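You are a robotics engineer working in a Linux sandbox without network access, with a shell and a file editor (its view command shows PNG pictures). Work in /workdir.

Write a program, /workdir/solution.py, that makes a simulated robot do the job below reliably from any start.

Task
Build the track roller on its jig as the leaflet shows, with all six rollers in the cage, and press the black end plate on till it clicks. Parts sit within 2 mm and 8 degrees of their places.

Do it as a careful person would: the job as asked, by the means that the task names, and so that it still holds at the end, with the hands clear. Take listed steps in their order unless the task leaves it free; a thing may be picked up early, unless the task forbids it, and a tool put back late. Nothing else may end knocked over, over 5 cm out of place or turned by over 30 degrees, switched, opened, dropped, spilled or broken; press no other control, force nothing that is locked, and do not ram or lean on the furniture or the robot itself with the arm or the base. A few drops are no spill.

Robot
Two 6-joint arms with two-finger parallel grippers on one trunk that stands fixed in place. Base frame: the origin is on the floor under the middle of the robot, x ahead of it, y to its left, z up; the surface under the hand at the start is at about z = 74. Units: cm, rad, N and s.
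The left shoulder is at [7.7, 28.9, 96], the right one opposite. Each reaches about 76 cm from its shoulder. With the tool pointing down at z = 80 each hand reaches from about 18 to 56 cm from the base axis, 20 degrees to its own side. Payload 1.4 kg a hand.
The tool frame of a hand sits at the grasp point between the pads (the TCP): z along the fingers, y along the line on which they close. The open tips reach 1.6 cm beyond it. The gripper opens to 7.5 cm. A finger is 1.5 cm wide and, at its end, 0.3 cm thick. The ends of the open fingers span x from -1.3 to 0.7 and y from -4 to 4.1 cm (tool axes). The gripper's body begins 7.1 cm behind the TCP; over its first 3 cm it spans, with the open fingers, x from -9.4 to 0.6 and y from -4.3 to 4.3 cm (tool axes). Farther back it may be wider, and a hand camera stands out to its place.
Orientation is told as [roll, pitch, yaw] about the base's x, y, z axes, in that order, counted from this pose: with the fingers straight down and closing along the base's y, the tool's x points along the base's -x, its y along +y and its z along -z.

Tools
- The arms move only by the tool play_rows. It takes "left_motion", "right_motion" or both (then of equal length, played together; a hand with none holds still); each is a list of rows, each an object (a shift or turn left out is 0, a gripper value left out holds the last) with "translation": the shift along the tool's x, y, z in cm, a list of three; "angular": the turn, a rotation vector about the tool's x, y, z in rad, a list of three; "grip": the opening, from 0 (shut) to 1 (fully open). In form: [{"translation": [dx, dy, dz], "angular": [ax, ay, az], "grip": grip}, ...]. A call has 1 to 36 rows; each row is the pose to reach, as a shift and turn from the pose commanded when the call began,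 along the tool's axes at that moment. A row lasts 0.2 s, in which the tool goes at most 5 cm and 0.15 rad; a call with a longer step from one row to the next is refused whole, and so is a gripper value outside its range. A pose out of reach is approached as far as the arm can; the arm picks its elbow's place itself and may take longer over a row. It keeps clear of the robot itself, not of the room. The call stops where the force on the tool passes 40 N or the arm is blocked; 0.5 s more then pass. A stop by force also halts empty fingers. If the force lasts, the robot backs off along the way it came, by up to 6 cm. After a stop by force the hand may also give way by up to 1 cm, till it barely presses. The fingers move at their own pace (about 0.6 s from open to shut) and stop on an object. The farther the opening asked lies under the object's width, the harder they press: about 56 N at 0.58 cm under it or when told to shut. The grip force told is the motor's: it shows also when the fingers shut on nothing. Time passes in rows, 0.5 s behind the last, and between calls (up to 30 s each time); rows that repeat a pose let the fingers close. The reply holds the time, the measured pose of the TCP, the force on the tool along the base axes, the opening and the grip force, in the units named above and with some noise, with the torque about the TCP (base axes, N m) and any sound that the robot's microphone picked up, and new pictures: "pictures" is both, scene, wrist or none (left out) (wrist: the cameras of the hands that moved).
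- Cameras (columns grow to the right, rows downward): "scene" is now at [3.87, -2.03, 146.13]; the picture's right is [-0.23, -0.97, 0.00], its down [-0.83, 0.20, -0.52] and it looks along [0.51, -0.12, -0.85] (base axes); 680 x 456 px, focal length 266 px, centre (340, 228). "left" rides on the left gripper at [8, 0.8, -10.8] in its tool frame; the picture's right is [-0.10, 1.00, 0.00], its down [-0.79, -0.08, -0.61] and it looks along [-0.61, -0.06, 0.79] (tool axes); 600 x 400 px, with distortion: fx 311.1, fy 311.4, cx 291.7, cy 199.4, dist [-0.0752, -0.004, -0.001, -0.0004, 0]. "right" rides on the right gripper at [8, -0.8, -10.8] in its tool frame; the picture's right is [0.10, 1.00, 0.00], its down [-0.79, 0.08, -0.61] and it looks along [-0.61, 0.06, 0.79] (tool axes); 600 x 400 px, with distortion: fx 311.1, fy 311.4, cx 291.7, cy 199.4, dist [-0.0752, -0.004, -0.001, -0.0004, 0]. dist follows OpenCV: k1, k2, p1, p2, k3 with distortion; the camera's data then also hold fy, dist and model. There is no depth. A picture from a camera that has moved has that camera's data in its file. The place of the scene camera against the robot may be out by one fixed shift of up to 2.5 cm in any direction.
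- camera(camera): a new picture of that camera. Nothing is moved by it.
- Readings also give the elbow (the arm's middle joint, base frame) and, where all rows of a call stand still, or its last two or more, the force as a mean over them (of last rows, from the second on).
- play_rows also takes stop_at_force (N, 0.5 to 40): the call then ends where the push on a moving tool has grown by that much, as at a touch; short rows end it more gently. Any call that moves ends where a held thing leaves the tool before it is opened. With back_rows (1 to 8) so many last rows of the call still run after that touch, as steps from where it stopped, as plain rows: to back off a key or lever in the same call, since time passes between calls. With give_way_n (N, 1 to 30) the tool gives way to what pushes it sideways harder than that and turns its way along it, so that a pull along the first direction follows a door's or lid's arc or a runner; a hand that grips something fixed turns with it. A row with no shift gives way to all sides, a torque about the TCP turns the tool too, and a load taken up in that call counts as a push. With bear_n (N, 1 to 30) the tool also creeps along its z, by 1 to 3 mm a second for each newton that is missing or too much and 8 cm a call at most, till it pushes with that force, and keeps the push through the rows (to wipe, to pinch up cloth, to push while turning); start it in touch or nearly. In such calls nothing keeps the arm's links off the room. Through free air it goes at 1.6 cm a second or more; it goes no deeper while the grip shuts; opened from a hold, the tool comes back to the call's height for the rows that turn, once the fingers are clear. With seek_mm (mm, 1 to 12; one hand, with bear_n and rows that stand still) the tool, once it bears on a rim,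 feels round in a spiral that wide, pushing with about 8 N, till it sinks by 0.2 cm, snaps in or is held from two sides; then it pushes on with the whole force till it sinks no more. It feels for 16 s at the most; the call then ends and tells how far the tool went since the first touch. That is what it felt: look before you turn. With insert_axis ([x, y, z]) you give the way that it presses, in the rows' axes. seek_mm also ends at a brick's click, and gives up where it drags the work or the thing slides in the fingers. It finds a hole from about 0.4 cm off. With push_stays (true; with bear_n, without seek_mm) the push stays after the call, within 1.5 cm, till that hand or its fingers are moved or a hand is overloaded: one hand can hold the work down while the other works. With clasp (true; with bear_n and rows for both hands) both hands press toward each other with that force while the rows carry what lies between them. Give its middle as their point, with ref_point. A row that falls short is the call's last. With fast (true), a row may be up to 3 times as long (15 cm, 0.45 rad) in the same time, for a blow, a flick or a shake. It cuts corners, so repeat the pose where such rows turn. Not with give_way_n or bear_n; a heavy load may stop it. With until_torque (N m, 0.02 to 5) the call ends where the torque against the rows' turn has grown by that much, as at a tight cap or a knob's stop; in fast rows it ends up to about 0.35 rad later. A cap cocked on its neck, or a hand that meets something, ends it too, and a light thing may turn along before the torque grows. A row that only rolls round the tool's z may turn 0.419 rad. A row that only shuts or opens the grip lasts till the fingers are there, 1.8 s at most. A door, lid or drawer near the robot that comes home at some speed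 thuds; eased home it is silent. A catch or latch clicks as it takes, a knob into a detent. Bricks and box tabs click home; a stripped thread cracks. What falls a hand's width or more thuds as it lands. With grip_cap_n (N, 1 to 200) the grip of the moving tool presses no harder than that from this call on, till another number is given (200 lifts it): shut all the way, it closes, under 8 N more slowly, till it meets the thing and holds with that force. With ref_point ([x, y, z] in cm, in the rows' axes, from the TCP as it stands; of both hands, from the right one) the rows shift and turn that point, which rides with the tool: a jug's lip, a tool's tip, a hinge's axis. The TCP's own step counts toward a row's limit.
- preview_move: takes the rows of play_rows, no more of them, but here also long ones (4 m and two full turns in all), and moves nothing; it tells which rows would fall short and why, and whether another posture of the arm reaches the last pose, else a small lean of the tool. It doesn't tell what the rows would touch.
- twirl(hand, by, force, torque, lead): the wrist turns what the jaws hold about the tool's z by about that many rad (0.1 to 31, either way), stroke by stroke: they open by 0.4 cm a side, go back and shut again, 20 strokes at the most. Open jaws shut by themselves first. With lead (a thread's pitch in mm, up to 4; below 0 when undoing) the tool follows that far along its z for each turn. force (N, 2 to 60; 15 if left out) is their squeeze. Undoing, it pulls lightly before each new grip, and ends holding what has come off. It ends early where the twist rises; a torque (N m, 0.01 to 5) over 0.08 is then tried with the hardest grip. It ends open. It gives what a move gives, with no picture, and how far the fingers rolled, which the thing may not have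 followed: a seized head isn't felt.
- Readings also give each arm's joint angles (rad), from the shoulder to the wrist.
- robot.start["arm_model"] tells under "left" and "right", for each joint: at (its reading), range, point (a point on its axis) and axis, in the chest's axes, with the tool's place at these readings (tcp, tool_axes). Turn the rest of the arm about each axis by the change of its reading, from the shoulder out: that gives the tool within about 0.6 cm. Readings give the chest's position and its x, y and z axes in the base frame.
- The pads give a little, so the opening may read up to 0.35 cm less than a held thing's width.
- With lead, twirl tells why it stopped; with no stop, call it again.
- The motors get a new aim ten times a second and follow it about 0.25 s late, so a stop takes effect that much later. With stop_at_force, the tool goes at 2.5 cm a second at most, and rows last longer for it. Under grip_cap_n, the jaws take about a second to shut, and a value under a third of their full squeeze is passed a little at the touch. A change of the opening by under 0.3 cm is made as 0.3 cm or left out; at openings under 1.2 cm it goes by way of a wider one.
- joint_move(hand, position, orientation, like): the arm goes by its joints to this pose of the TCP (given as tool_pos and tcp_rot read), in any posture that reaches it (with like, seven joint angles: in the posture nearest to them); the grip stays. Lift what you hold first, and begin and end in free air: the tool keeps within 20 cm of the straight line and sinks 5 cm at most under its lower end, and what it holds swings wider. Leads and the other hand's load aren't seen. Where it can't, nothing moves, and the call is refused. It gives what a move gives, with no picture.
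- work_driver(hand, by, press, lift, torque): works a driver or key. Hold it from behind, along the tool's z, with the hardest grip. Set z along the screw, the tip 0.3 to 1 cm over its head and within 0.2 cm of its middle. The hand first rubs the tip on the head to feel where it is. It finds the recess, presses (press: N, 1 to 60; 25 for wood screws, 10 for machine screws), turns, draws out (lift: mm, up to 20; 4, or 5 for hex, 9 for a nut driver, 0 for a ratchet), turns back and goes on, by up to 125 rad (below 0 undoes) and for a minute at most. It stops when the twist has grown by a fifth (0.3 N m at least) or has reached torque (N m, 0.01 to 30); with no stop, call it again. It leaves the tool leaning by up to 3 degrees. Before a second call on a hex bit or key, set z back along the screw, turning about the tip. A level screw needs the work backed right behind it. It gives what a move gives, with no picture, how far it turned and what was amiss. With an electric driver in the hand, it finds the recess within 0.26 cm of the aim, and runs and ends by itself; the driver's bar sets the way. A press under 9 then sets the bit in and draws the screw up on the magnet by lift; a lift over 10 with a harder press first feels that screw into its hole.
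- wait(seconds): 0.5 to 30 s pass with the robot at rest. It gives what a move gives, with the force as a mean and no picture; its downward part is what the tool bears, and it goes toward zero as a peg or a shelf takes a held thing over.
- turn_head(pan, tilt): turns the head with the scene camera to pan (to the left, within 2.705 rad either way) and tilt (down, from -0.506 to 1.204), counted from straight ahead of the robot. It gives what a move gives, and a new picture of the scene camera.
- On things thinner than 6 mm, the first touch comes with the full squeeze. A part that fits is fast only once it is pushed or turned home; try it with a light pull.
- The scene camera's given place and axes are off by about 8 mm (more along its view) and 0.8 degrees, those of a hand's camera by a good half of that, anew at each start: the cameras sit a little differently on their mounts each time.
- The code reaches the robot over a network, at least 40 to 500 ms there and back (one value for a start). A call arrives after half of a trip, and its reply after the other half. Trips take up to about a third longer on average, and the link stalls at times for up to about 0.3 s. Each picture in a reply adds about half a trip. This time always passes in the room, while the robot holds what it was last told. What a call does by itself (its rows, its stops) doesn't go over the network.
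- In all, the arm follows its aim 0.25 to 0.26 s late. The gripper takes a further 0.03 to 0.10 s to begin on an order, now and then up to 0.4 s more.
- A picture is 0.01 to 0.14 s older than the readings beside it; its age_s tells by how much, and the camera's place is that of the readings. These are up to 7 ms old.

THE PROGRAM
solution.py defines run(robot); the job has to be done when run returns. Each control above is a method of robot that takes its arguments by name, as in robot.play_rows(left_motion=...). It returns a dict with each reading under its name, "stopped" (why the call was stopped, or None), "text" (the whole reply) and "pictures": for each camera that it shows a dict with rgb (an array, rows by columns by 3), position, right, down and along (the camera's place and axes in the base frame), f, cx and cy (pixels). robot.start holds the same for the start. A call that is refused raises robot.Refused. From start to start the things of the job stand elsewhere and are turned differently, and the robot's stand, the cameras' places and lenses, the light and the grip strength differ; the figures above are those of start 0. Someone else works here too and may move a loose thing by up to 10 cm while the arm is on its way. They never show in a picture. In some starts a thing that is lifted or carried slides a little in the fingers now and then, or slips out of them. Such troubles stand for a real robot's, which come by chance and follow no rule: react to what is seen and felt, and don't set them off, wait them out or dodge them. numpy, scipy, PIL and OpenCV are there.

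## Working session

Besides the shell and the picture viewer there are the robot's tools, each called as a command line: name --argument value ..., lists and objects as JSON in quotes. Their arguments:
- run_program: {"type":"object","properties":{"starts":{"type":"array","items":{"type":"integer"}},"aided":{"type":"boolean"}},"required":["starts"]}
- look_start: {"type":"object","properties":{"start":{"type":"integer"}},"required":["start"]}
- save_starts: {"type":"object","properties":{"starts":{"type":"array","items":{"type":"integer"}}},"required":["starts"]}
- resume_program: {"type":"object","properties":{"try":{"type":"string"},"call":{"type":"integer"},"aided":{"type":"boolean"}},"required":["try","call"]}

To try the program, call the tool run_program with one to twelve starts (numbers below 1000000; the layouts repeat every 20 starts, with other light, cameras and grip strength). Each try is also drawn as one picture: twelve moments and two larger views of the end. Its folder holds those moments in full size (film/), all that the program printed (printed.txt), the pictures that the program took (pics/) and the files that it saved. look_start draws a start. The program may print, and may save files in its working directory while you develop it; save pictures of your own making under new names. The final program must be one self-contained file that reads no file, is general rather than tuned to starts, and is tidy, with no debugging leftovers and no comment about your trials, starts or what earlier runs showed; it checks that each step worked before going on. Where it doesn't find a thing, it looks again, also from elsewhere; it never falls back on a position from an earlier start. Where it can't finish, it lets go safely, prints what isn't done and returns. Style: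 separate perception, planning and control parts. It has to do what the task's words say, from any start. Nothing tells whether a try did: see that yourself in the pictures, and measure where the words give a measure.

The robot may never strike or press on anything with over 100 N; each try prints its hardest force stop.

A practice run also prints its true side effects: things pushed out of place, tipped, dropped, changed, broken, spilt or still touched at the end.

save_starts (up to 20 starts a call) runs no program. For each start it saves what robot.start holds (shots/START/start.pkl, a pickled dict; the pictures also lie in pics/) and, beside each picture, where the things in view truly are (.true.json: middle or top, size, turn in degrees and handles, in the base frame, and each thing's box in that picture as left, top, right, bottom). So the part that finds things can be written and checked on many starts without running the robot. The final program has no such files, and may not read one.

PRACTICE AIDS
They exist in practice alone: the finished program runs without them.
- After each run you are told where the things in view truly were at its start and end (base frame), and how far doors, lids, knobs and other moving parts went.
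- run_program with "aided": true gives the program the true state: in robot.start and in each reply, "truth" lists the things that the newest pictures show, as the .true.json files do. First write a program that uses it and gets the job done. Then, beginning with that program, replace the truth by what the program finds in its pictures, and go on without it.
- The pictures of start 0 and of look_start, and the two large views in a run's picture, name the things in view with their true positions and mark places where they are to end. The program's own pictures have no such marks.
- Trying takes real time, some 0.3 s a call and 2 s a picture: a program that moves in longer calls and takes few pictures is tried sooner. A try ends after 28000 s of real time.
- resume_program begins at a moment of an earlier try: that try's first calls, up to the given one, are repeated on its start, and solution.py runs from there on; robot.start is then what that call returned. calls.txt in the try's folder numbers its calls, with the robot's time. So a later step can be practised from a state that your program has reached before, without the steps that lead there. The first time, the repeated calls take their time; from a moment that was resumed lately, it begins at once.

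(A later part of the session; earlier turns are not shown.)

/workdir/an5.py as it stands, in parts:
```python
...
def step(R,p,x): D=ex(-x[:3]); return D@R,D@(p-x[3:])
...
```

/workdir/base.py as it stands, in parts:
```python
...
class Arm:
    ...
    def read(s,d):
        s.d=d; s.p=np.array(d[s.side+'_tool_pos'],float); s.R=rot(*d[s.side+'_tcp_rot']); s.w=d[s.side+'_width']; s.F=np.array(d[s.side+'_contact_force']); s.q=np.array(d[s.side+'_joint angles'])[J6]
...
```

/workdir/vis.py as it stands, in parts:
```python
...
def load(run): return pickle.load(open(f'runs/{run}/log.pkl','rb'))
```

View /workdir/a.png

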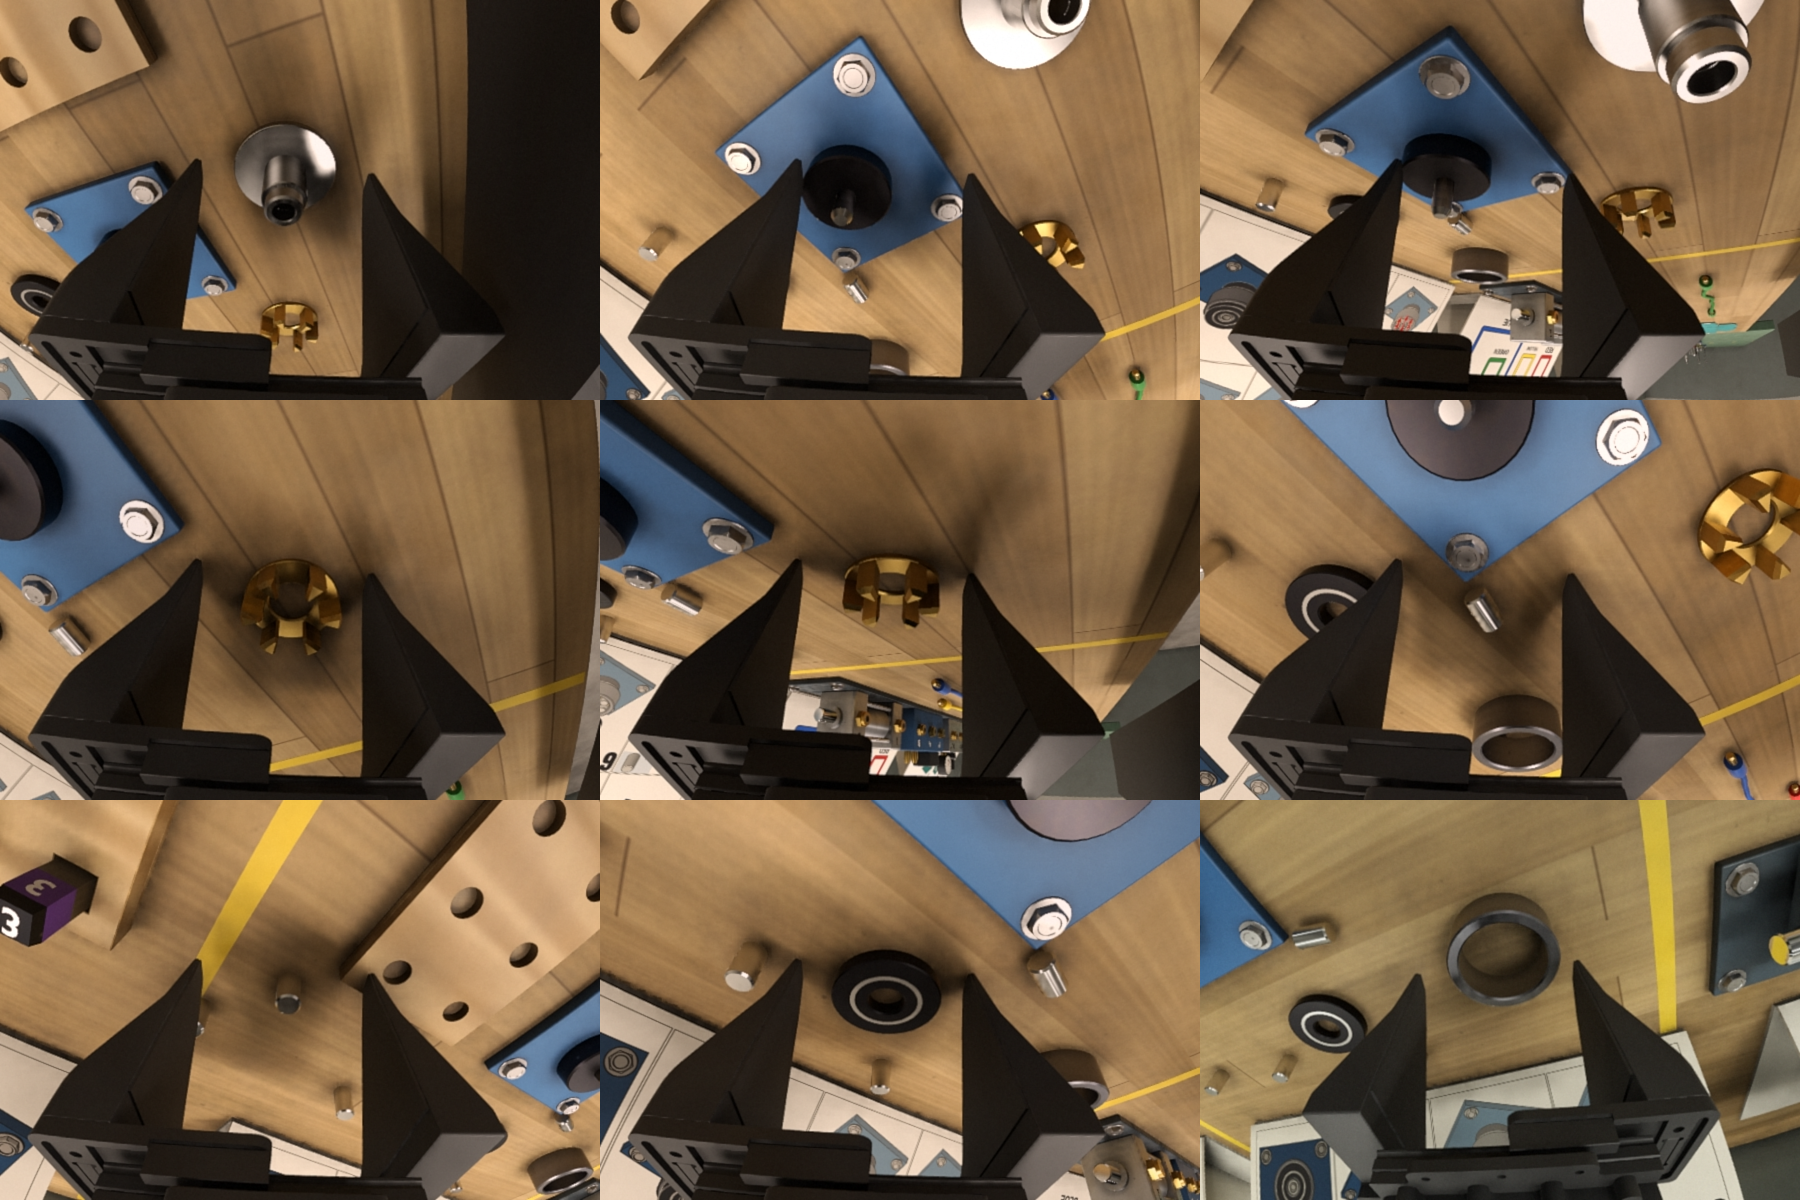

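View /workdir/b.png

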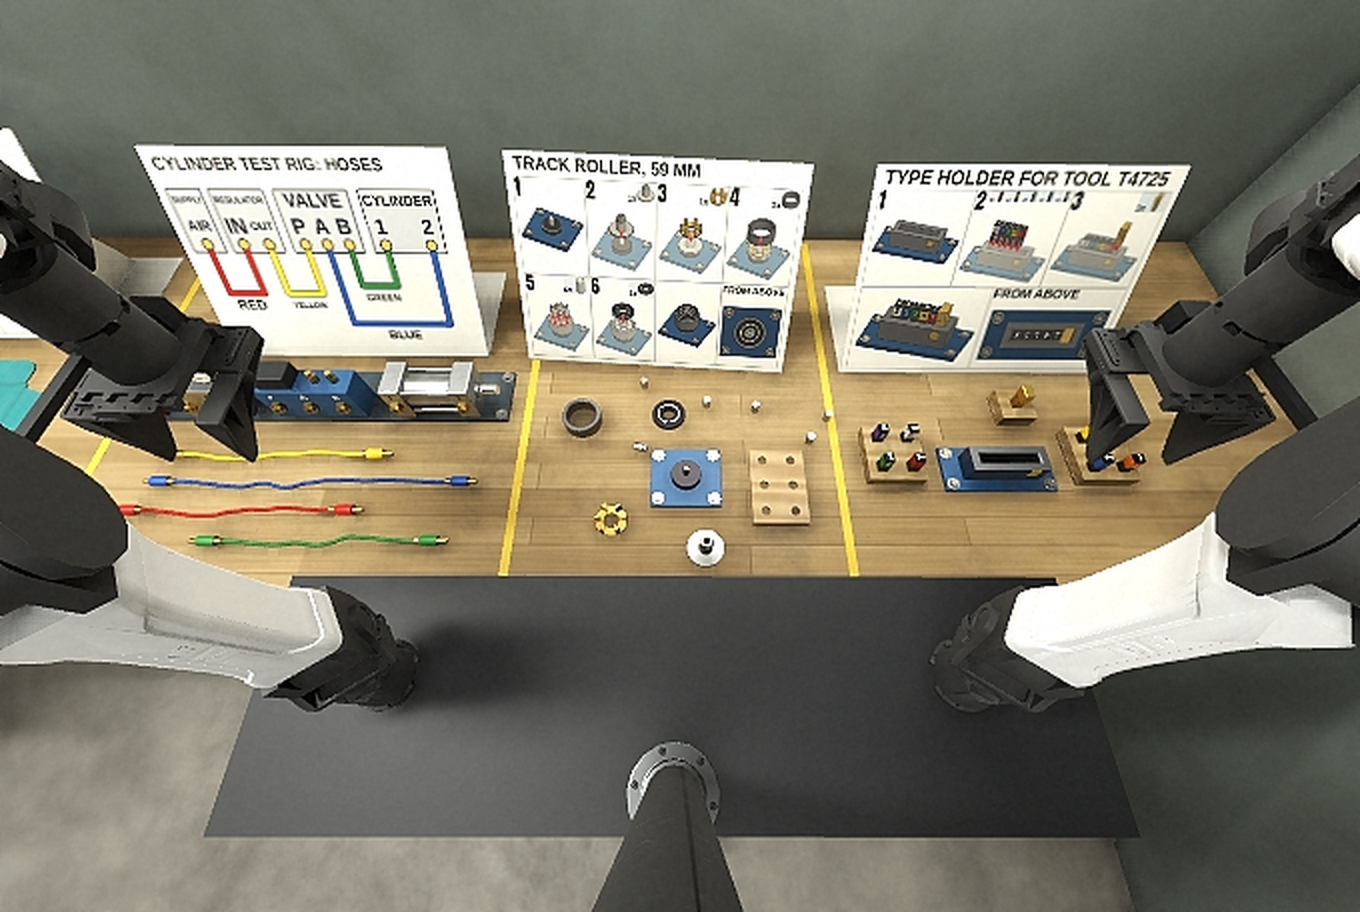

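```bash
cd /workdir && df -h . | tail -1; du -sh runs/*; ls runs/007_start2/pics | head; head -5 runs/007_start2/calls.txt | cut -c1-300; python3 - <<'E'
from vis import *
from PIL import Image
import glob
L=load('007_start2')
fs=sorted(glob.glob('runs/007_start2/pics/*.png'))
print(fs[:8],len(fs))
k=[(i,c) for i,(n,kw,d) in enumerate(L) for c in (d.get('pictures') or {})]
print(k[:8],len(k))
i,c=k[5]
for f in fs:
    a=np.array(Image.open(f).convert('RGB'))
    if a.shape==L[i][2]['pictures'][c]['rgb'].shape and (a==L[i][2]['pictures'][c]['rgb']).all(): print('same',f,i,c)
print(L[i][2]['text'][:1500])
E
```

```text
/dev/vda        252G  1.7G   80G   2% /
1.2M	runs/002_start1
9.3M	runs/003_start2
5.4M	runs/004_start2
8.1M	runs/005_start2
52M	runs/006_start2
54M	runs/006_start22
24M	runs/007_start2
63M	runs/008_start2
000_left.json
000_left.png
000_right.json
000_right.png
000_scene.json
000_scene.png
005_left.json
005_left.png
008_left.json
008_left.png
1 3.5 s play_rows
2 8.4 s play_rows
3 11.9 s play_rows
4 13.4 s play_rows
5 14.8 s play_rows
['runs/007_start2/pics/000_left.png', 'runs/007_start2/pics/000_right.png', 'runs/007_start2/pics/000_scene.png', 'runs/007_start2/pics/005_left.png', 'runs/007_start2/pics/008_left.png', 'runs/007_start2/pics/012_left.png', 'runs/007_start2/pics/022_right.png', 'runs/007_start2/pics/028_right.png'] 18
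[(0, 'scene'), (0, 'right'), (0, 'left'), (4, 'left'), (6, 'left'), (9, 'left'), (17, 'right'), (22, 'right')] 18
same runs/007_start2/pics/012_left.png 9 left
t: 23.1
left_tool_pos: [32.43, 2.55, 93.81]
left_tcp_rot: [-0.023, -0.902, -1.569]
left_contact_force: [-1.1, 0.8, -0.8]
left_wrist_torque: [0.06, 0.04, -0.05]
left_width: 7.5
left_grasp_force: 0.1
left_joint angles: [0.569, 0.077, 0.0, 2.082, 0.405, 0.834, -0.78]
left_elbow: [9.41, 27.8, 122.3]
right_tool_pos: [28.16, -11.95, 91.83]
right_tcp_rot: [0.005, 0.007, 1.379]
right_contact_force: [0.8, 0.5, 0.1]
right_wrist_torque: [-0.02, 0.02, -0.05]
right_width: 1.15
right_grasp_force: 0.0
right_joint angles: [0.771, 0.222, 0.0, 1.826, 1.103, 1.571, -0.607]
right_elbow: [11.6, -24.61, 121.79]
left joints allow a turn about the tool's z of: [0.349, -0.524]
chest position: [0.01, 0.01, 95.99]
chest axes: [[1.0, 0.0, 0.0], [0.0, 1.0, 0.0], [0.0, 0.0, 1.0]]
head pan, tilt: [-0.059, 1.143]
```

```bash
mkdir -p /workdir/src /workdir/old && cd /workdir && mv an*.py e[1-5].py F*.pkl m0.png m1.png old/ 2>/dev/null
cat > src/a_geometry.py <<'E'
"""Builds the track roller on its jig: race, cage, tyre, six rollers, end plate.

Lengths are in cm and angles in rad. Poses are 4 x 4 matrices. The room's frame is
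the base frame, tied to the jig, so that both arms and all cameras agree on it.
"""
from dataclasses import dataclass, field

import cv2
import numpy as np
from scipy import ndimage
from scipy.optimize import least_squares
from scipy.spatial.transform import Rotation

# ======================================================================================
# Geometry
# ======================================================================================

X, Y, Z = np.eye(3)
TABLE = 74.0
FINGERS_DOWN = np.diag([-1.0, 1.0, -1.0, 1.0])


def shift(offset):
    """The pose(s) that shift by offset."""
    offset = np.asarray(offset, float)
    pose = np.zeros(offset.shape[:-1] + (4, 4)) + np.eye(4)
    pose[..., :3, 3] = offset
    return pose


def turn(axis, angle):
    """The pose(s) that turn about coordinate axis 0, 1 or 2."""
    angle = np.asarray(angle, float)
    pose = np.zeros(angle.shape + (4, 4)) + np.eye(4)
    i, j = (axis + 1) % 3, (axis + 2) % 3
    pose[..., i, i] = pose[..., j, j] = np.cos(angle)
    pose[..., j, i] = np.sin(angle)
    pose[..., i, j] = -np.sin(angle)
    return pose


def nudge(step):
    """The pose made of a shift, step[:3], and a rotation vector, step[3:]."""
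    pose = shift(step[:3])
    pose[:3, :3] = cv2.Rodrigues(np.array(step[3:], float))[0]
    return pose


def step_between(start, end):
    """The step for which start @ nudge(step) is end."""
    change = invert(start) @ end
    return np.r_[change[:3, 3], Rotation.from_matrix(change[:3, :3]).as_rotvec()]


def invert(pose):
    return np.linalg.inv(pose)


def carry(pose, points):
    """Points, given in the frame of pose, in the frame that pose is given in."""
    return np.asarray(points, float) @ pose[:3, :3].T + pose[:3, 3]


def place_of(pose):
    return pose[..., :3, 3]


def heading_of(pose):
    return float(np.arctan2(pose[1, 0], pose[0, 0]))


def lean_of(pose):
    """The angle between the z axis of pose and the vertical."""
    return float(np.arccos(np.clip(pose[2, 2], -1, 1)))


def upright(point, yaw=0.0):
    return shift(point) @ turn(2, yaw)


def hand_pose(point, yaw, tilt):
    """The tool at point, fingers down, then tilted away from its camera and turned."""
    return shift(point) @ turn(2, yaw) @ turn(1, -np.asarray(tilt)) @ FINGERS_DOWN


def spoke(angle):
    """Level unit vector(s) at the given angle(s)."""
    angle = np.asarray(angle, float)
    return np.stack([np.cos(angle), np.sin(angle), np.zeros_like(angle)], -1)


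def unit(vectors):
    return vectors / (np.linalg.norm(vectors, axis=-1, keepdims=True) + 1e-12)


def wrap(angle, period=2 * np.pi):
    return (angle + period / 2) % period - period / 2


def apart(a, b):
    """The level distance between points."""
    return np.linalg.norm(np.asarray(a)[..., :2] - np.asarray(b)[..., :2], axis=-1)


class Kinematics:
    """One arm's chain. Its six angles count from the arm standing straight up."""

    AXES = (2, 1, 1, 1, 0, 2)
    REPORTED = [0, 1, 3, 4, 5, 6]
    LEAST_BEND = 0.47

    def __init__(self, start, side):
        model = start["arm_model"][side]
        chest = np.array(start["chest position"], float)
        points = np.array(model["point"])[self.REPORTED] + chest
        axes = unit(np.array(model["axis"])[self.REPORTED])
        tool = shift(chest + model["tcp"])
        tool[:3, :3] = Rotation.from_matrix(np.array(model["tool_axes"]).T).as_matrix()
        wrist = points[4] + axes[4] * ((points[5] - points[4]) @ axes[4])
        self.base = np.r_[points[0, :2], points[1, 2]]
        self.shoulder = float(apart(points[1], points[0]))
        self.upper = np.linalg.norm(points[2] - points[1])
        self.fore = np.linalg.norm(points[3] - points[2])
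        self.link = np.linalg.norm(wrist - points[3])
        self.wrist = carry(invert(tool), wrist)
        angles = self.angles(tool)
        frames = self.frames(angles)
        sense = np.array([np.sign(frames[j][:3, a] @ axes[j]) for j, a in enumerate(self.AXES)])
        room = (np.array(model["range"]) - np.array(model["at"])[:, None])[self.REPORTED]
        self.limits = np.sort(angles[:, None] + sense[:, None] * room, axis=1)
        self.limits[2, 0] = max(self.limits[2, 0], self.LEAST_BEND)

    def frames(self, angles):
        """The poses of the six joints and of the tool."""
        angles = np.asarray(angles, float)
        offsets = (self.base, self.shoulder * X, self.upper * Z, self.fore * Z,
                   self.link * Z, 0 * Z)
        pose, frames = np.eye(4), []
        for joint, (offset, axis) in enumerate(zip(offsets, self.AXES)):
            pose = pose @ shift(offset) @ turn(axis, angles[..., joint])
            frames.append(pose)
        return frames + [pose @ shift(-self.wrist)]

    def tool(self, angles):
        return self.frames(angles)[-1]

    def angles(self, tool):
        """The joint angles for the tool's pose(s); out of reach, the elbow is straight."""
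        wrist = place_of(tool) + tool[..., :3, :3] @ self.wrist - self.base
        swing = np.arctan2(wrist[..., 1], wrist[..., 0])
        local = turn(2, -swing) @ tool
        pitch = np.arctan2(local[..., 0, 2], local[..., 2, 2]) % (2 * np.pi)
        out = np.hypot(wrist[..., 0], wrist[..., 1]) - self.shoulder - self.link * np.sin(pitch)
        up = wrist[..., 2] - self.link * np.cos(pitch)
        cosine = (out**2 + up**2 - self.upper**2 - self.fore**2) / (2 * self.upper * self.fore)
        bend = np.arccos(np.clip(cosine, -1, 1))
        lift = np.arctan2(out, up) - np.arctan2(self.fore * np.sin(bend),
                                                self.upper + self.fore * np.cos(bend))
        sway = -np.arcsin(np.clip(local[..., 1, 2], -1, 1))
        roll = np.arctan2(local[..., 1, 0], local[..., 1, 1])
        return np.stack([swing, lift, bend, pitch - lift - bend, sway, roll], -1)

    def slack(self, angles):
        """How far the angles keep from the nearest joint limit; below zero beyond it."""
        return np.minimum(angles - self.limits[:, 0], self.limits[:, 1] - angles).min(-1)

    def weight_torques(self, angles):
        """Roughly what gravity asks of each joint, in N m."""
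        frames = self.frames(angles)
        at = [place_of(frame) for frame in frames]
        hand = place_of(frames[6] @ shift([-3.5, 0, -9]))
        masses = ((1, 1.4, (at[1] + at[2]) / 2), (2, 0.9, 0.4 * at[2] + 0.6 * at[3]),
                  (3, 0.4, at[4]), (4, 0.4, at[5]), (5, 0.7, hand))
        torques = np.zeros(np.shape(angles))
        for joint, axis in enumerate(self.AXES):
            for last, mass, centre in masses:
                if last >= joint:
                    moment = np.cross(centre - at[joint], -0.0981 * mass * Z)
                    torques[..., joint] += (moment * frames[joint][..., :3, axis]).sum(-1)
        return torques
E
python3 - <<'E'
exec(open('/workdir/src/a_geometry.py').read())
import pickle
np.set_printoptions(precision=3,suppress=True,linewidth=150)
for s in (0,2,17):
  d=pickle.load(open(f'/workdir/shots/{s}/start.pkl','rb'))
  for side in('left','right'):
    K=Kinematics(d,side)
    T=shift(d[side+'_tool_pos']); T[:3,:3]=Rotation.from_euler('xyz',d[side+'_tcp_rot']).as_matrix(); T=T@FINGERS_DOWN
    q=K.angles(T); print(K.base,K.shoulder,K.upper,K.fore,K.link,K.wrist,q,np.abs(K.tool(q)-T).max()); print(K.limits.T, np.array(d[side+'_joint angles']))
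E
```

```text
[ 6. 30. 96.] 2.0052431274037565 26.40136928267168 25.222799210238342 7.39896103111819 [ -4.4    -0.005 -16.633] [-0.586  0.345  1.232  1.568  0.008 -0.568] 1.4210854715202004e-14
[[-3.019 -1.536  0.47  -1.296 -1.536 -2.059]
 [ 2.583  2.059  2.814  1.776  1.536  2.06 ]] [0.586 0.346 0.    1.473 1.326 1.562 0.569]
[  6. -30.  96.] 2.0000249998437516 26.402117339334744 25.227597983161218 7.39226868446113 [ -4.408   0.003 -16.633] [ 0.492  0.19   1.43   1.519 -0.012  0.48 ] 2.220446049250313e-16
[[-2.583 -1.536  0.47  -1.296 -1.536 -2.06 ]
 [ 3.019  2.059  2.814  1.776  1.536  2.059]] [0.492 0.19  0.    1.67  1.279 1.559 0.48 ]
[ 6.01 30.01 95.99] 2.0019240744843443 26.3975851168246 25.227788250260865 7.39949530100738 [ -4.398   0.006 -16.631] [ 0.518  0.109  1.31   1.72  -0.004  0.506] 7.105427357601002e-15
[[-3.019 -1.536  0.47  -1.296 -1.536 -2.059]
 [ 2.583  2.059  2.814  1.776  1.536  2.06 ]] [-0.518  0.11   0.     1.55   1.48   1.576 -0.506]
[  6.01 -29.99  95.99] 2.0020489504505137 26.399185593498906 25.23237800921665 7.4026624669108605 [ -4.402  -0.002 -16.626] [-0.636  0.082  1.378  1.678  0.008 -0.62 ] 1.4210854715202004e-14
[[-2.583 -1.536  0.47  -1.296 -1.536 -2.06 ]
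 [ 3.019  2.059  2.814  1.776  1.536  2.059]] [-0.635  0.082  0.     1.618  1.438  1.578 -0.62 ]
[ 6. 30. 96.] 1.9962464777677131 26.396988464595722 25.227257084352235 7.392030014233925 [ -4.397   0.006 -16.636] [-0.257  0.205  1.422  1.541  0.01  -0.247] 3.552713678800501e-15
[[-3.019 -1.536  0.47  -1.296 -1.536 -2.059]
 [ 2.583  2.059  2.814  1.776  1.536  2.06 ]] [0.257 0.204 0.    1.663 1.299 1.56  0.246]
[  6. -30.  96.] 1.9997249810911506 26.400753777117803 25.22365952830794 7.3930970197173975 [ -4.394  -0.004 -16.636] [0.581 0.329 1.251 1.558 0.005 0.561] 1.4210854715202004e-14
[[-2.583 -1.536  0.47  -1.296 -1.536 -2.059]
 [ 3.02   2.059  2.814  1.776  1.536  2.06 ]] [0.581 0.33  0.    1.489 1.319 1.574 0.56 ]
```

```bash
cd /workdir && cat > src/e_arm.py <<'E'

# ======================================================================================
# Control: one arm
# ======================================================================================


class Arm:
    """Moves one arm along joint paths and makes up for the friction in its joints.

    Each joint is commanded ahead by what it trails, and exact poses are always entered
    from the same side. What is left of the error goes into the believed command.
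    """

    TRAIL = np.array([0.004, 0.020, 0.010, 0.008, 0.010, 0.014])
    SIDEWAYS = np.array([1.0, 0, 0, 0, 1.0, 1.0])
    WIND_UP = 0.018
    ROWS_A_CALL = 36

    def __init__(self, robot, side):
        self.robot, self.side = robot, side
        self.kin = Kinematics(robot.start, side)
        self.grip = 1.0
        self.read(robot.start)
        self.forget_command()

    def read(self, reply):
        tool = shift(reply[self.side + "_tool_pos"])
        tool[:3, :3] = Rotation.from_euler("xyz", reply[self.side + "_tcp_rot"]).as_matrix()
        self.angles = self.kin.angles(tool @ FINGERS_DOWN)
        self.width = float(reply[self.side + "_width"])
        self.reply = reply

    def forget_command(self):
        """After a stop the command is unknown: take it to be where the arm is."""
        self.command, self.goal = self.angles.copy(), self.angles.copy()
        self.course = np.zeros(6)

    def play(self, commands, picture=False, **options):
        """Plays rows of joint commands. Tells whether they ran to their end."""
        for first in range(0, len(commands), self.ROWS_A_CALL):
            part = commands[first:first + self.ROWS_A_CALL]
            start = self.kin.tool(self.command)
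            steps = [step_between(start, pose) for pose in self.kin.tool(np.array(part))]
            rows = [{"translation": s[:3].tolist(), "angular": s[3:].tolist(), "grip": self.grip}
                    for s in steps]
            if picture and first + len(part) == len(commands):
                options["pictures"] = "wrist"
            self.read(self.robot.play_rows(**{self.side + "_motion": rows}, **options))
            self.command = np.array(part[-1])
            if self.reply["stopped"]:
                self.forget_command()
                return False
        return True

    def rows_between(self, start, end, pace):
        """Joint rows from start to end, the tool going at most pace cm in each."""
        step = step_between(self.kin.tool(start), self.kin.tool(end))
        count = max(np.linalg.norm(step[:3]) / pace, np.linalg.norm(step[3:]) / 0.075,
                    np.abs(end - start).max() / 0.07)
        return list(np.linspace(start, end, int(count) + 2)[1:])

    def follow(self, rows, free=True, **options):
        """Goes through joint rows. In free air the error at the end is learned."""
        commands, run = [], np.zeros(6)
        for row in rows:
            move = row - self.goal
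            course = np.where(np.abs(move) > 4e-4, np.sign(move), self.course)
            run = np.where(course == self.course, run, 0) + np.abs(move)
            self.goal, self.course = row, course
            commands.append(row + course * self.TRAIL)
        if not self.play(commands + commands[-1:], **options):
            return False
        if free:
            self.command = self.command + np.where(run > 0.012, self.angles - self.goal, 0) * free
        return True
E
cat > dev.py <<'E'

import pickle, time
np.set_printoptions(precision=3,suppress=True,linewidth=170)
class Log:
    def __init__(s,robot):
        s.r=robot; s.start=robot.start; s.Refused=robot.Refused; s.tag=None; s.n=0; s.log=[(0,'start',{},s.strip(robot.start))]
    def strip(s,d):
        d=dict(d); d['pictures']={c:{k:v for k,v in p.items() if k!='rgb'} for c,p in (d.get('pictures') or {}).items()}; d['tag']=s.tag; return d
    def __getattr__(s,n):
        def f(*a,**kw):
            s.n+=1; d=getattr(s.r,n)(*a,**kw); s.log.append((s.n,n,kw,s.strip(d))); return d
        return f
    def note(s,**kw): s.log[-1][3].update(kw)
    def save(s): pickle.dump(s.log,open('log.pkl','wb'))
def run(robot):
    r=Log(robot)
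    try: main(r)
    finally: r.save()
E
cat > x1.py <<'E'
def main(r):
    rng=np.random.default_rng(0)
    L=Arm(r,'left'); L.follow(L.rows_between(L.goal,L.kin.angles(hand_pose([25,45,100],0,0)),2.5))
    A=Arm(r,'right'); K=A.kin
    for p,yaw,tilt in (([34,-12,84],0.7,0.0),([46,-8,86],0.2,0.25),([24,-20,84],1.5,-0.1)):
        p=np.array(p,float); top=K.angles(hand_pose(p+3*Z,yaw,tilt))
        A.follow(A.rows_between(A.goal,top,2.5))
        for pace in (0.35,0.7,1.2):
            out=[]
            for k,d in enumerate((3,3,1.0,1.5,2,2.5,3,3.5,4,4.5,3)):
                end=K.angles(hand_pose(p+(3-d)*Z,yaw,tilt))
                up=top-A.SIDEWAYS*A.WIND_UP
                rows=A.rows_between(A.goal,up,1.5)+[up]+[top-A.SIDEWAYS*A.WIND_UP*t for t in (0.6,0.25,0)]+A.rows_between(top,end,pace)
                A.follow(rows,free=(k<2)*(1,0.5)[min(k,1)])
                e=place_of(K.tool(A.angles))-place_of(K.tool(end)); a=spoke(end[0])
                print(pace,d,np.round(10*np.array([e@a,e@np.cross(Z,a),e[2]]),1),np.round(1000*(A.angles-end),1))
E
cat src/a_geometry.py src/e_arm.py dev.py x1.py > solution.py
```

```text
(no output)
```

run_program --starts '[2]' --aided true

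```text
start 2: the program ran to its end; ended at 335 s after 103 calls; force stops 0; side effects: none; picture: runs/009_start2/film.png
truly, at the start (base frame, cm): flanged inner race middle [23.1, -4.2, 75.8], turned 9.0 degrees; brass cage middle [27.1, 9.2, 74.9], turned 0.0 degrees; steel tyre middle [43.6, 14.6, 75.2], turned -7.0 degrees; bearing roller middle [50.3, 5.2, 75.0], turned -9.0 degrees; bearing roller middle [46.6, -4.9, 75.0], turned 47.0 degrees; bearing roller middle [45.8, -12.5, 75.0], turned 32.0 degrees; bearing roller middle [38.8, 5.4, 74.6], turned -12.0 degrees; bearing roller middle [40.1, -20.6, 75.0], turned 65.0 degrees; bearing roller middle [44.1, -23.7, 75.0], turned 18.0 degrees; black end plate middle [44.7, 1.2, 74.4], turned -108.0 degrees; red hose plug middle [28.4, 46.9, 74.7], turned -180.0 degrees; red steel type middle [34.9, -34.7, 77.0], turned 0.0 degrees; yellow hose plug middle [37.4, 44.9, 74.7], turned -180.0 degrees; blue steel type middle [34.9, -61.3, 77.0], turned 0.0 degrees; green hose plug middle [23.9, 33.9, 74.7], turned -180.0 degrees; white steel type middle [39.7, -34.7, 77.0], turned -180.0 degrees
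truly, at the end (base frame, cm): flanged inner race middle [23.1, -4.2, 75.8], turned 9.0 degrees; brass cage middle [27.1, 9.2, 74.9], turned 0.0 degrees; steel tyre middle [43.6, 14.6, 75.2], turned -7.0 degrees; bearing roller middle [50.3, 5.2, 75.0], turned -9.0 degrees; bearing roller middle [46.6, -4.9, 75.0], turned 47.0 degrees; bearing roller middle [45.8, -12.5, 75.0], turned 32.0 degrees; bearing roller middle [38.8, 5.4, 74.6], turned -12.0 degrees; bearing roller middle [40.1, -20.6, 75.0], turned 65.0 degrees; bearing roller middle [44.1, -23.7, 75.0], turned 18.0 degrees; black end plate middle [44.7, 1.2, 74.4], turned -108.0 degrees; roller block middle [32.3, -15.0, 74.6], turned -90.0 degrees; green steel type middle [34.9, -30.3, 77.0], turned -90.0 degrees; red steel type middle [34.9, -34.7, 77.0], turned 0.0 degrees; type block middle [37.3, -32.5, 75.1], turned -90.0 degrees; red hose plug middle [28.4, 46.9, 74.7], turned -180.0 degrees; green hose plug middle [23.9, 33.9, 74.7], turned -180.0 degrees
.6 -7.1  8.  -0.4  1.5 -1.6]
1.2 3 [-0.6  0.2  0.3] [-0.8 -1.6  1.5  1.2 -3.4  0.2]
1.2 3 [ 0.2  0.4 -0.3] [ 1.8 -1.2  3.4 -4.4  3.2  1.6]
1.2 1.0 [-1.1  0.5 -3.7] [ 0.5  9.5 -1.8  3.4 -1.4  0.4]
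1.2 1.5 [-0.   0.4 -2.2] [ 2.1  7.1 -3.5  1.9  4.3  3.4]
1.2 2 [-1.2 -1.5 -1.6] [-1.5  4.2 -1.   4.3  3.7 -4.8]
1.2 2.5 [0.5 0.3 0.3] [ 1.2  3.5 -7.2  5.2  1.4 -0.6]
1.2 3 [-0.9  0.  -0.7] [ 0.7 -1.6  5.4 -2.4  1.3 -1.2]
1.2 3.5 [-0.7  0.7  1.4] [ 2.4 -4.8  2.5  2.   2.5  1.4]
1.2 4 [-0.9 -1.1 -0.5] [-1.8 -1.9  5.2 -2.1  0.7 -3.6]
1.2 4.5 [ 0.8 -0.8  0.4] [-1.1  4.4 -9.3  6.2  0.9 -2.9]
1.2 3 [-0.9 -0.1  0.9] [-0.2 -3.8  2.8  2.  -0.1  0.8]
0.35 3 [-2.4 -0.2 -1.2] [-2.1 -2.1  8.7 -2.7 -2.5 -4.8]
0.35 3 [ 0.4 -0.  -1. ] [ 1.1  6.5 -1.5 -1.8  1.  -3.6]
0.35 1.0 [-0.3  0.6 -0.3] [ 5.2  1.8  0.7 -0.6  3.8  6.3]
0.35 1.5 [ 0.6  0.  -0.6] [ 1.3  8.7 -5.   1.4  1.9  2.7]
0.35 2 [ 1.1  0.5 -0.1] [ 3.3  4.  -3.6 -0.8  1.8  4.2]
0.35 2.5 [-0.1  0.2  0.4] [ 2.1  1.2 -2.3  3.5  1.9  3.2]
0.35 3 [-0.1  0.2 -0.5] [ 1.5  4.3 -1.5  0.7  0.7  0.7]
0.35 3.5 [0.5 0.9 0.4] [ 4.8  6.  -7.2  6.6  1.7  6.1]
0.35 4 [-0.5  0.5  0.3] [ 3.3  2.5 -2.7  5.9  1.4  0.7]
0.35 4.5 [-0.5  0.   0.3] [ 1.2  2.8 -3.1  5.5  1.9  3.5]
0.35 3 [-0.6  0.9  0.2] [ 5.5 -0.6  0.7  2.3  1.9  2.7]
0.7 3 [ 0.2  0.1 -0.7] [ 2.5  6.6 -2.4 -0.4  3.3  3.7]
0.7 3 [-0.3  0.1  0.1] [-0.2  0.9 -1.1  2.4 -0.8  1. ]
0.7 1.0 [0.1 0.2 0.6] [ 0.5  0.9 -3.3  4.5 -0.6 -1.4]
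0.7 1.5 [-0.5 -0.2  0.8] [-2.3 -7.6  3.1  0.2 -1.4 -0.6]
0.7 2 [-0.9  0.4  1.3] [ 0.4 -4.8 -0.9  7.2 -1.5  1.5]
0.7 2.5 [-0.7  0.6  1.7] [ -0.9 -10.7   1.7   4.8  -4.4   1.8]
0.7 3 [-2.   0.7  0.4] [  2.4 -10.    8.6   0.5  -1.9  -2.7]
0.7 3.5 [-1.3  0.7  1. ] [ 2.3 -8.8  4.4  3.5 -1.9 -2.7]
0.7 4 [-0.1 -0.4  1. ] [-2.9 -4.5 -0.4  3.4 -1.3 -2. ]
0.7 4.5 [-0.7  0.6  1.6] [ 0.1 -9.2  1.3  6.3 -4.  -3. ]
0.7 3 [-0.7  1.2  1.2] [  2.1 -10.3   3.8   2.3  -4.3   0.8]
1.2 3 [-1.2  0.4  0.4] [-1.5 -5.4  3.3  2.7 -4.8 -2.4]
1.2 3 [-0.4  0.1  1.4] [ 1.7 -5.4 -0.5  5.4  1.9  2.7]
1.2 1.0 [-0.7 -1.  -0.3] [ 0.4  1.9  1.4  0.2  6.4 -0.3]
1.2 1.5 [ 0.6 -0.5 -0.4] [ 2.8  3.6 -0.6 -2.9  6.9  1.7]
1.2 2 [-0.   0.4 -0.1] [ 3.7 -0.8  1.6 -1.5  2.1  0.6]
1.2 2.5 [1.2 0.  0.8] [ 4.5  0.8 -3.9  1.3  6.1  3.3]
1.2 3 [ 1.3  0.3 -0.1] [ 4.1  8.3 -7.3  2.6  3.4  1.3]
1.2 3.5 [0.3 0.4 0.4] [ 3.3 -1.8  0.1  0.4  1.4  0.2]
1.2 4 [ 0.3  0.4 -0.9] [ 4.3  7.1 -2.  -1.2  3.3  3.6]
1.2 4.5 [1.  0.4 0.9] [ 2.7  0.5 -5.   4.   1.9  3.6]
1.2 3 [ 1.   0.4 -0.5] [ 4.2  8.7 -5.7  0.9  3.3  3.5]
```

```bash
cd /workdir && python3 - <<'E'
exec(open('/workdir/src/a_geometry.py').read())
import pickle
np.set_printoptions(precision=2,suppress=True,linewidth=150)
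L=pickle.load(open('runs/009_start2/log.pkl','rb'))
a=np.array([d['left_tcp_rot'] for _,n,k,d in L[20:]]); print(1000*np.diff(a,axis=0).std(0)/1.414)
a=np.array([d['left_tool_pos'] for _,n,k,d in L[20:]]); print(10*np.diff(a,axis=0).std(0)/1.414)
a=np.array([d['left_joint angles'] for _,n,k,d in L[20:]]); print(1000*np.diff(a,axis=0).std(0)/1.414)
L2=pickle.load(open('runs/008_start2/log.pkl','rb'))
K=Kinematics(L2[0][2],'right'); o=[]
for n,k,d in L2[1:]:
    if d.get('pictures'):
        T=shift(d['right_tool_pos']); T[:3,:3]=Rotation.from_euler('xyz',d['right_tcp_rot']).as_matrix(); T=T@FINGERS_DOWN
        p=d['pictures']['right']; C=shift(p['position']); C[:3,:3]=np.c_[p['right'],p['down'],p['along']]
        M=invert(T)@C; o.append(np.r_[M[:3,3]*10,1000*Rotation.from_matrix(M[:3,:3]).as_rotvec()])
print(np.mean(o,0),np.std(o,0))
E
head -36 runs/009_start2/printed.txt
```

```text
[0.17 0.39 0.23]
[0.03 0.02 0.02]
[0.15 0.32 0.   0.22 0.27 0.23 0.23]
[  80.56   -7.79 -108.36 -533.98 -483.08 1417.16] [0.14 0.19 0.16 0.83 0.71 0.56]
0.35 3 [ 1.2 -1.5  0.4] [-3.3 -1.3 -0.7 -3.2  1.4 -3.3]
0.35 3 [ 0.1  0.2 -0.1] [-1.  -1.   1.5 -2.2 -3.2 -1. ]
0.35 1.0 [0.5 0.7 0.9] [ 0.7  0.8 -5.   4.6 -3.   0.7]
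0.35 1.5 [0.7 0.3 0.5] [ 0.8 -1.1 -1.  -0.9 -0.3 -1.2]
0.35 2 [ 0.1  0.2 -0.2] [-1.5  1.1 -0.8  0.2 -4.   0.5]
0.35 2.5 [0.8 0.2 0.7] [-1.8 -2.3 -0.4 -1.8 -4.5  0.2]
0.35 3 [0.5 0.3 0. ] [-1.2  0.4 -1.  -0.9 -4.2 -1.2]
0.35 3.5 [1.  0.6 0.6] [ 0.5  0.9 -4.5  1.8 -2.2  2.5]
0.35 4 [0.9 0.3 0.2] [ 0.7  2.6 -5.1  2.5  0.   0.7]
0.35 4.5 [ 0.6  0.6 -0.2] [ 0.4 -0.   0.4 -3.1 -2.3  0.4]
0.35 3 [ 0.2  0.7 -0.6] [ 0.8 -0.7  3.2 -5.2 -2.3  0.8]
0.7 3 [ 0.3  0.8 -1.2] [ 0.3  3.3  0.1 -3.  -4.   0.3]
0.7 3 [-0.1 -0.2  1.6] [-1.3 -4.6 -0.2  3.1 -2.2 -2.3]
0.7 1.0 [0.2 0.2 0.2] [ 1.7  2.2 -3.8  3.4  2.2 -0.3]
0.7 1.5 [ 0.4 -1.1  0. ] [-2.   1.1 -1.7  0.3  2.  -2. ]
0.7 2 [-1.3 -0.5  0. ] [-0.6 -4.6  7.1 -2.7  2.   1.4]
0.7 2.5 [ 0.8 -0.6  0.3] [ 0.6  0.1 -1.9 -0.8  4.7  0.6]
0.7 3 [-0.1 -0.7  0.7] [ 1.6  2.4 -5.8  7.6  7.5  1.5]
0.7 3.5 [0.8 0.2 0.5] [ 1.8  1.7 -4.9  2.9  3.   1.8]
0.7 4 [0.3 0.1 0.1] [ 0.8  0.6 -1.4  0.6  2.   2.8]
0.7 4.5 [-0.2 -0.1  0.3] [ 0.4 -1.3  0.8  0.3  2.   2.3]
0.7 3 [ 0.  -0.9 -0.2] [-1.6  0.3  0.4 -0.9  2.   0.4]
1.2 3 [-0.9 -0.8 -0.3] [-0.1 -0.1  2.1  0.5  4.3 -0.1]
1.2 3 [-0.6  0.7 -0.6] [ 1.2  0.7  1.9 -0.4 -1.8 -0.8]
1.2 1.0 [1.5 0.3 0.3] [ 0.9  3.1 -6.4  1.3 -0.2 -1.1]
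1.2 1.5 [1.3 0.8 0. ] [ 1.2  2.9 -4.8  0.1 -2.2  1.2]
1.2 2 [0.5 0.6 0.3] [ 1.3  4.2 -7.2  6.1 -0.7  1.3]
1.2 2.5 [1.  0.3 1. ] [ 0.4  0.2 -5.1  2.9 -0.2  2.4]
1.2 3 [ 0.9  0.6 -0.2] [ 2.6  5.  -6.5  3.3  2.2  2.6]
1.2 3.5 [ 0.6  0.3 -0.5] [ 1.8  2.6 -2.  -0.9  2.   1.8]
1.2 4 [0.5 0.4 0.1] [ 1.8  3.1 -5.   3.7  2.2  3.8]
1.2 4.5 [ 0.4  0.7 -0. ] [ 1.8 -0.6  0.5 -1.9 -0.2  1.8]
1.2 3 [0.9 0.8 2.6] [ 3.3 -1.6 -8.9 10.2  3.   3.3]
0.35 3 [ 1.4 -0.2  2.6] [ 0.1 -1.2 -8.2  5.4  3.9  9.5]
0.35 3 [-1.  -0.4 -1.6] [-1.  -0.9  7.9 -5.6 -2.2 -6.7]
0.35 1.0 [-0.8  1.4 -4.2] [ 2.2 14.  -7.7  7.6 -2.3  0.2]
```

```bash
cd /workdir && cat > x2.py <<'E'
def mount_of(A):
    p=A.robot.start['pictures'][A.side]; C=shift(p['position']); C[:3,:3]=Rotation.from_matrix(np.c_[p['right'],p['down'],p['along']]).as_matrix()
    return invert(A.kin.tool(A.angles))@C
def goto(A,q,pic=False,lift=0.1):
    rows=np.array(A.rows_between(A.goal,q,2.5)); t=np.linspace(0,1,len(rows)+1)[1:]
    if len(rows)>5: rows[:,1]-=lift*np.sin(np.pi*t)*min(1,len(rows)/15)
    return A.follow(list(rows),picture=pic)
def main(r):
    rng=np.random.default_rng(1)
    arms=[Arm(r,s) for s in('right','left')]
    for A in arms:
        A.M=mount_of(A); A.s=1 if A.side=='left' else -1
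        A.park=np.array([A.s*0.95,-0.15,1.55,1.6,0,0]); goto(A,A.park,lift=0.05)
    r.tag='scene'; d=r.turn_head(pan=0,tilt=1.1)
    things=d['truth']['things'] if isinstance(d['truth'],dict) else d['truth']
    b=[t for t in things if t['name']=='roller block'][0]; yaw=np.radians(b['yaw']+90)
    J=carry(upright(b['centre'],yaw),[1.5,13.5,0.2]); print('jig',J,yaw)
    parts=[t for t in things if t['name'] in('bearing roller','black end plate','brass cage','flanged inner race','steel tyre')]
    for A in arms:
        K=A.kin; az=np.arctan2(*(J-K.base)[1::-1]); n=0; views=[]
        for it in range(5000):
            T=hand_pose([0,0,0],az+rng.uniform(-1.6,1.6),rng.uniform(-0.5,0.55))
            ray=unit(np.array([rng.uniform(-.35,.35),rng.uniform(-.38,-.28),1]))*rng.uniform(18,32)
            T=shift(J-carry(T@A.M,ray))@T; q=K.angles(T); p=carry(invert(upright(J,yaw)),place_of(T))
            if K.slack(q)>0.06 and T[2,3]>83 and (T@A.M)[2,3]>87 and p[0]<9: views.append(q)
            if len(views)==10: break
        views.sort(key=lambda q:q[5])
        r.tag='jig'
        for q in views: goto(A,q,True)
        for t in sorted(parts,key=lambda t:t['centre'][1]*-A.s):
            c=np.array(t['centre']); other=[B for B in arms if B is not A][0]
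            if apart(c,K.base)>apart(c,other.kin.base)+4: continue
            az=np.arctan2(*(c-K.base)[1::-1])
            for it in range(200):
                q=K.angles(hand_pose([c[0],c[1],81.5],az+rng.uniform(-1,1)*(0.9 if it<100 else 0.2),rng.uniform(-0.2,0.15+it*0.003)))
                if K.slack(q)>0.05: break
            else: print('no reach',t['name']); continue
            r.tag=('part',t['name'],t['centre']); goto(A,q,True,0.15)
        r.tag='move'; goto(A,A.park,lift=0.2)
    r.tag='scene2'; r.turn_head(pan=0.15,tilt=1.0)
E
cat src/a_geometry.py src/e_arm.py dev.py x2.py > solution.py
```

```text
(no output)
```

run_program --starts '[100,117]' --aided true

```text
start 100: the program crashed; ended at 10 s after 3 calls; force stops 0; side effects: none; picture: runs/010_start100/film.png
truly, at the start (base frame, cm): flanged inner race middle [52.4, 16.5, 75.8], turned -125.0 degrees; brass cage middle [50.9, -0.3, 74.9], turned -179.0 degrees; steel tyre middle [56.6, -10.3, 75.2], turned 2.0 degrees; bearing roller middle [33.3, -2.2, 75.0], turned -107.0 degrees; bearing roller middle [56.3, 5.4, 75.0], turned 36.0 degrees; bearing roller middle [41.4, 8.9, 75.0], turned -5.0 degrees; bearing roller middle [26.9, -22.4, 75.0], turned -19.0 degrees; bearing roller middle [35.5, -10.6, 75.0], turned -127.0 degrees; black end plate middle [54.2, -20.5, 74.4], turned 48.0 degrees; red hose plug middle [38.4, 41.9, 74.7], turned -180.0 degrees; green hose plug middle [33.9, 28.9, 74.7], turned -180.0 degrees; roller block middle [42.3, -20.0, 74.6], turned -90.0 degrees; yellow hose plug middle [47.4, 39.9, 74.7], turned -180.0 degrees; blue hose plug middle [42.9, 26.4, 74.7], turned -180.0 degrees; green steel type middle [44.9, -35.3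, 77.0], turned -90.0 degrees; purple steel type middle [49.7, -35.3, 77.0], turned -90.0 degrees
truly, at the end (base frame, cm): flanged inner race middle [52.4, 16.5, 75.8], turned -125.0 degrees; brass cage middle [50.9, -0.3, 74.9], turned -179.0 degrees; steel tyre middle [56.6, -10.3, 75.2], turned 2.0 degrees; bearing roller middle [56.3, 5.4, 75.0], turned 36.0 degrees; bearing roller middle [41.4, 8.9, 75.0], turned -5.0 degrees; bearing roller middle [60.7, -29.3, 75.0], turned 150.0 degrees; bearing roller middle [26.9, -22.4, 75.0], turned -19.0 degrees; bearing roller middle [35.5, -10.6, 75.0], turned -127.0 degrees; black end plate middle [54.2, -20.5, 74.4], turned 48.0 degrees; red hose plug middle [38.4, 41.9, 74.7], turned -180.0 degrees; red steel type middle [44.9, -39.7, 77.0], turned 0.0 degrees; green hose plug middle [33.9, 28.9, 74.7], turned -180.0 degrees; green steel type middle [44.9, -35.3, 77.0], turned -90.0 degrees; type block middle [47.3, -37.5, 75.1], turned -90.0 degrees; white steel type middle [49.7, -39.7, 77.0], turned -180.0 degrees; blue steel type middle [44.9, -66.3, 77.0], turned 0.0 degrees
Traceback (most recent call last):
  File "solution.py", line 272, in run
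    try: main(r)
         ~~~~^^^
  File "solution.py", line 289, in main
    b=[t for t in things if t['name']=='roller block'][0]; yaw=np.radians(b['yaw']+90)
      ~~~~~~~~~~~~~~~~~~~~~~~~~~~~~~~~~~~~~~~~~~~~~~~~^^^
IndexError: list index out of range

start 117: the program crashed; ended at 12 s after 3 calls; force stops 0; side effects: none; picture: runs/010_start117/film.png
truly, at the start (base frame, cm): flanged inner race middle [45.9, 18.7, 75.8], turned -10.0 degrees; brass cage middle [40.5, -13.8, 74.9], turned -120.0 degrees; steel tyre middle [57.4, 10.8, 75.2], turned -57.0 degrees; bearing roller middle [33.2, -9.8, 75.0], turned 89.0 degrees; bearing roller middle [45.7, -20.5, 75.0], turned -162.0 degrees; bearing roller middle [53.6, -13.4, 75.0], turned -125.0 degrees; bearing roller middle [37.0, 11.1, 75.0], turned 168.0 degrees; bearing roller middle [33.9, 3.9, 75.0], turned 67.0 degrees; bearing roller middle [33.7, -0.9, 75.0], turned -76.0 degrees; black end plate middle [28.7, 7.0, 74.4], turned -75.0 degrees; blue hose plug middle [18.8, 27.8, 74.7], turned -135.0 degrees; leaflet middle [61.1, 30.6, 87.3], turned -41.0 degrees; roller block middle [51.1, -5.4, 74.6], turned -45.0 degrees; green steel type middle [63.8, -14.4, 77.0], turned -45.0 degrees
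truly, at the end (base frame, cm): flanged inner race middle [45.9, 18.7, 75.8], turned -10.0 degrees; brass cage middle [40.5, -13.8, 74.9], turned -120.0 degrees; steel tyre middle [57.4, 10.8, 75.2], turned -57.0 degrees; bearing roller middle [33.2, -9.8, 75.0], turned 89.0 degrees; bearing roller middle [45.7, -20.5, 75.0], turned -162.0 degrees; bearing roller middle [53.6, -13.4, 75.0], turned -125.0 degrees; bearing roller middle [37.0, 11.1, 75.0], turned 168.0 degrees; bearing roller middle [33.9, 3.9, 75.0], turned 67.0 degrees; bearing roller middle [33.7, -0.9, 75.0], turned -76.0 degrees; black end plate middle [28.7, 7.0, 74.4], turned -75.0 degrees; hose chart middle [27.0, 65.9, 87.3], turned -45.0 degrees; blue hose plug middle [18.8, 27.8, 74.7], turned -135.0 degrees
Traceback (most recent call last):
  File "solution.py", line 272, in run
    try: main(r)
         ~~~~^^^
  File "solution.py", line 289, in main
    b=[t for t in things if t['name']=='roller block'][0]; yaw=np.radians(b['yaw']+90)
      ~~~~~~~~~~~~~~~~~~~~~~~~~~~~~~~~~~~~~~~~~~~~~~~~^^^
IndexError: list index out of range
```

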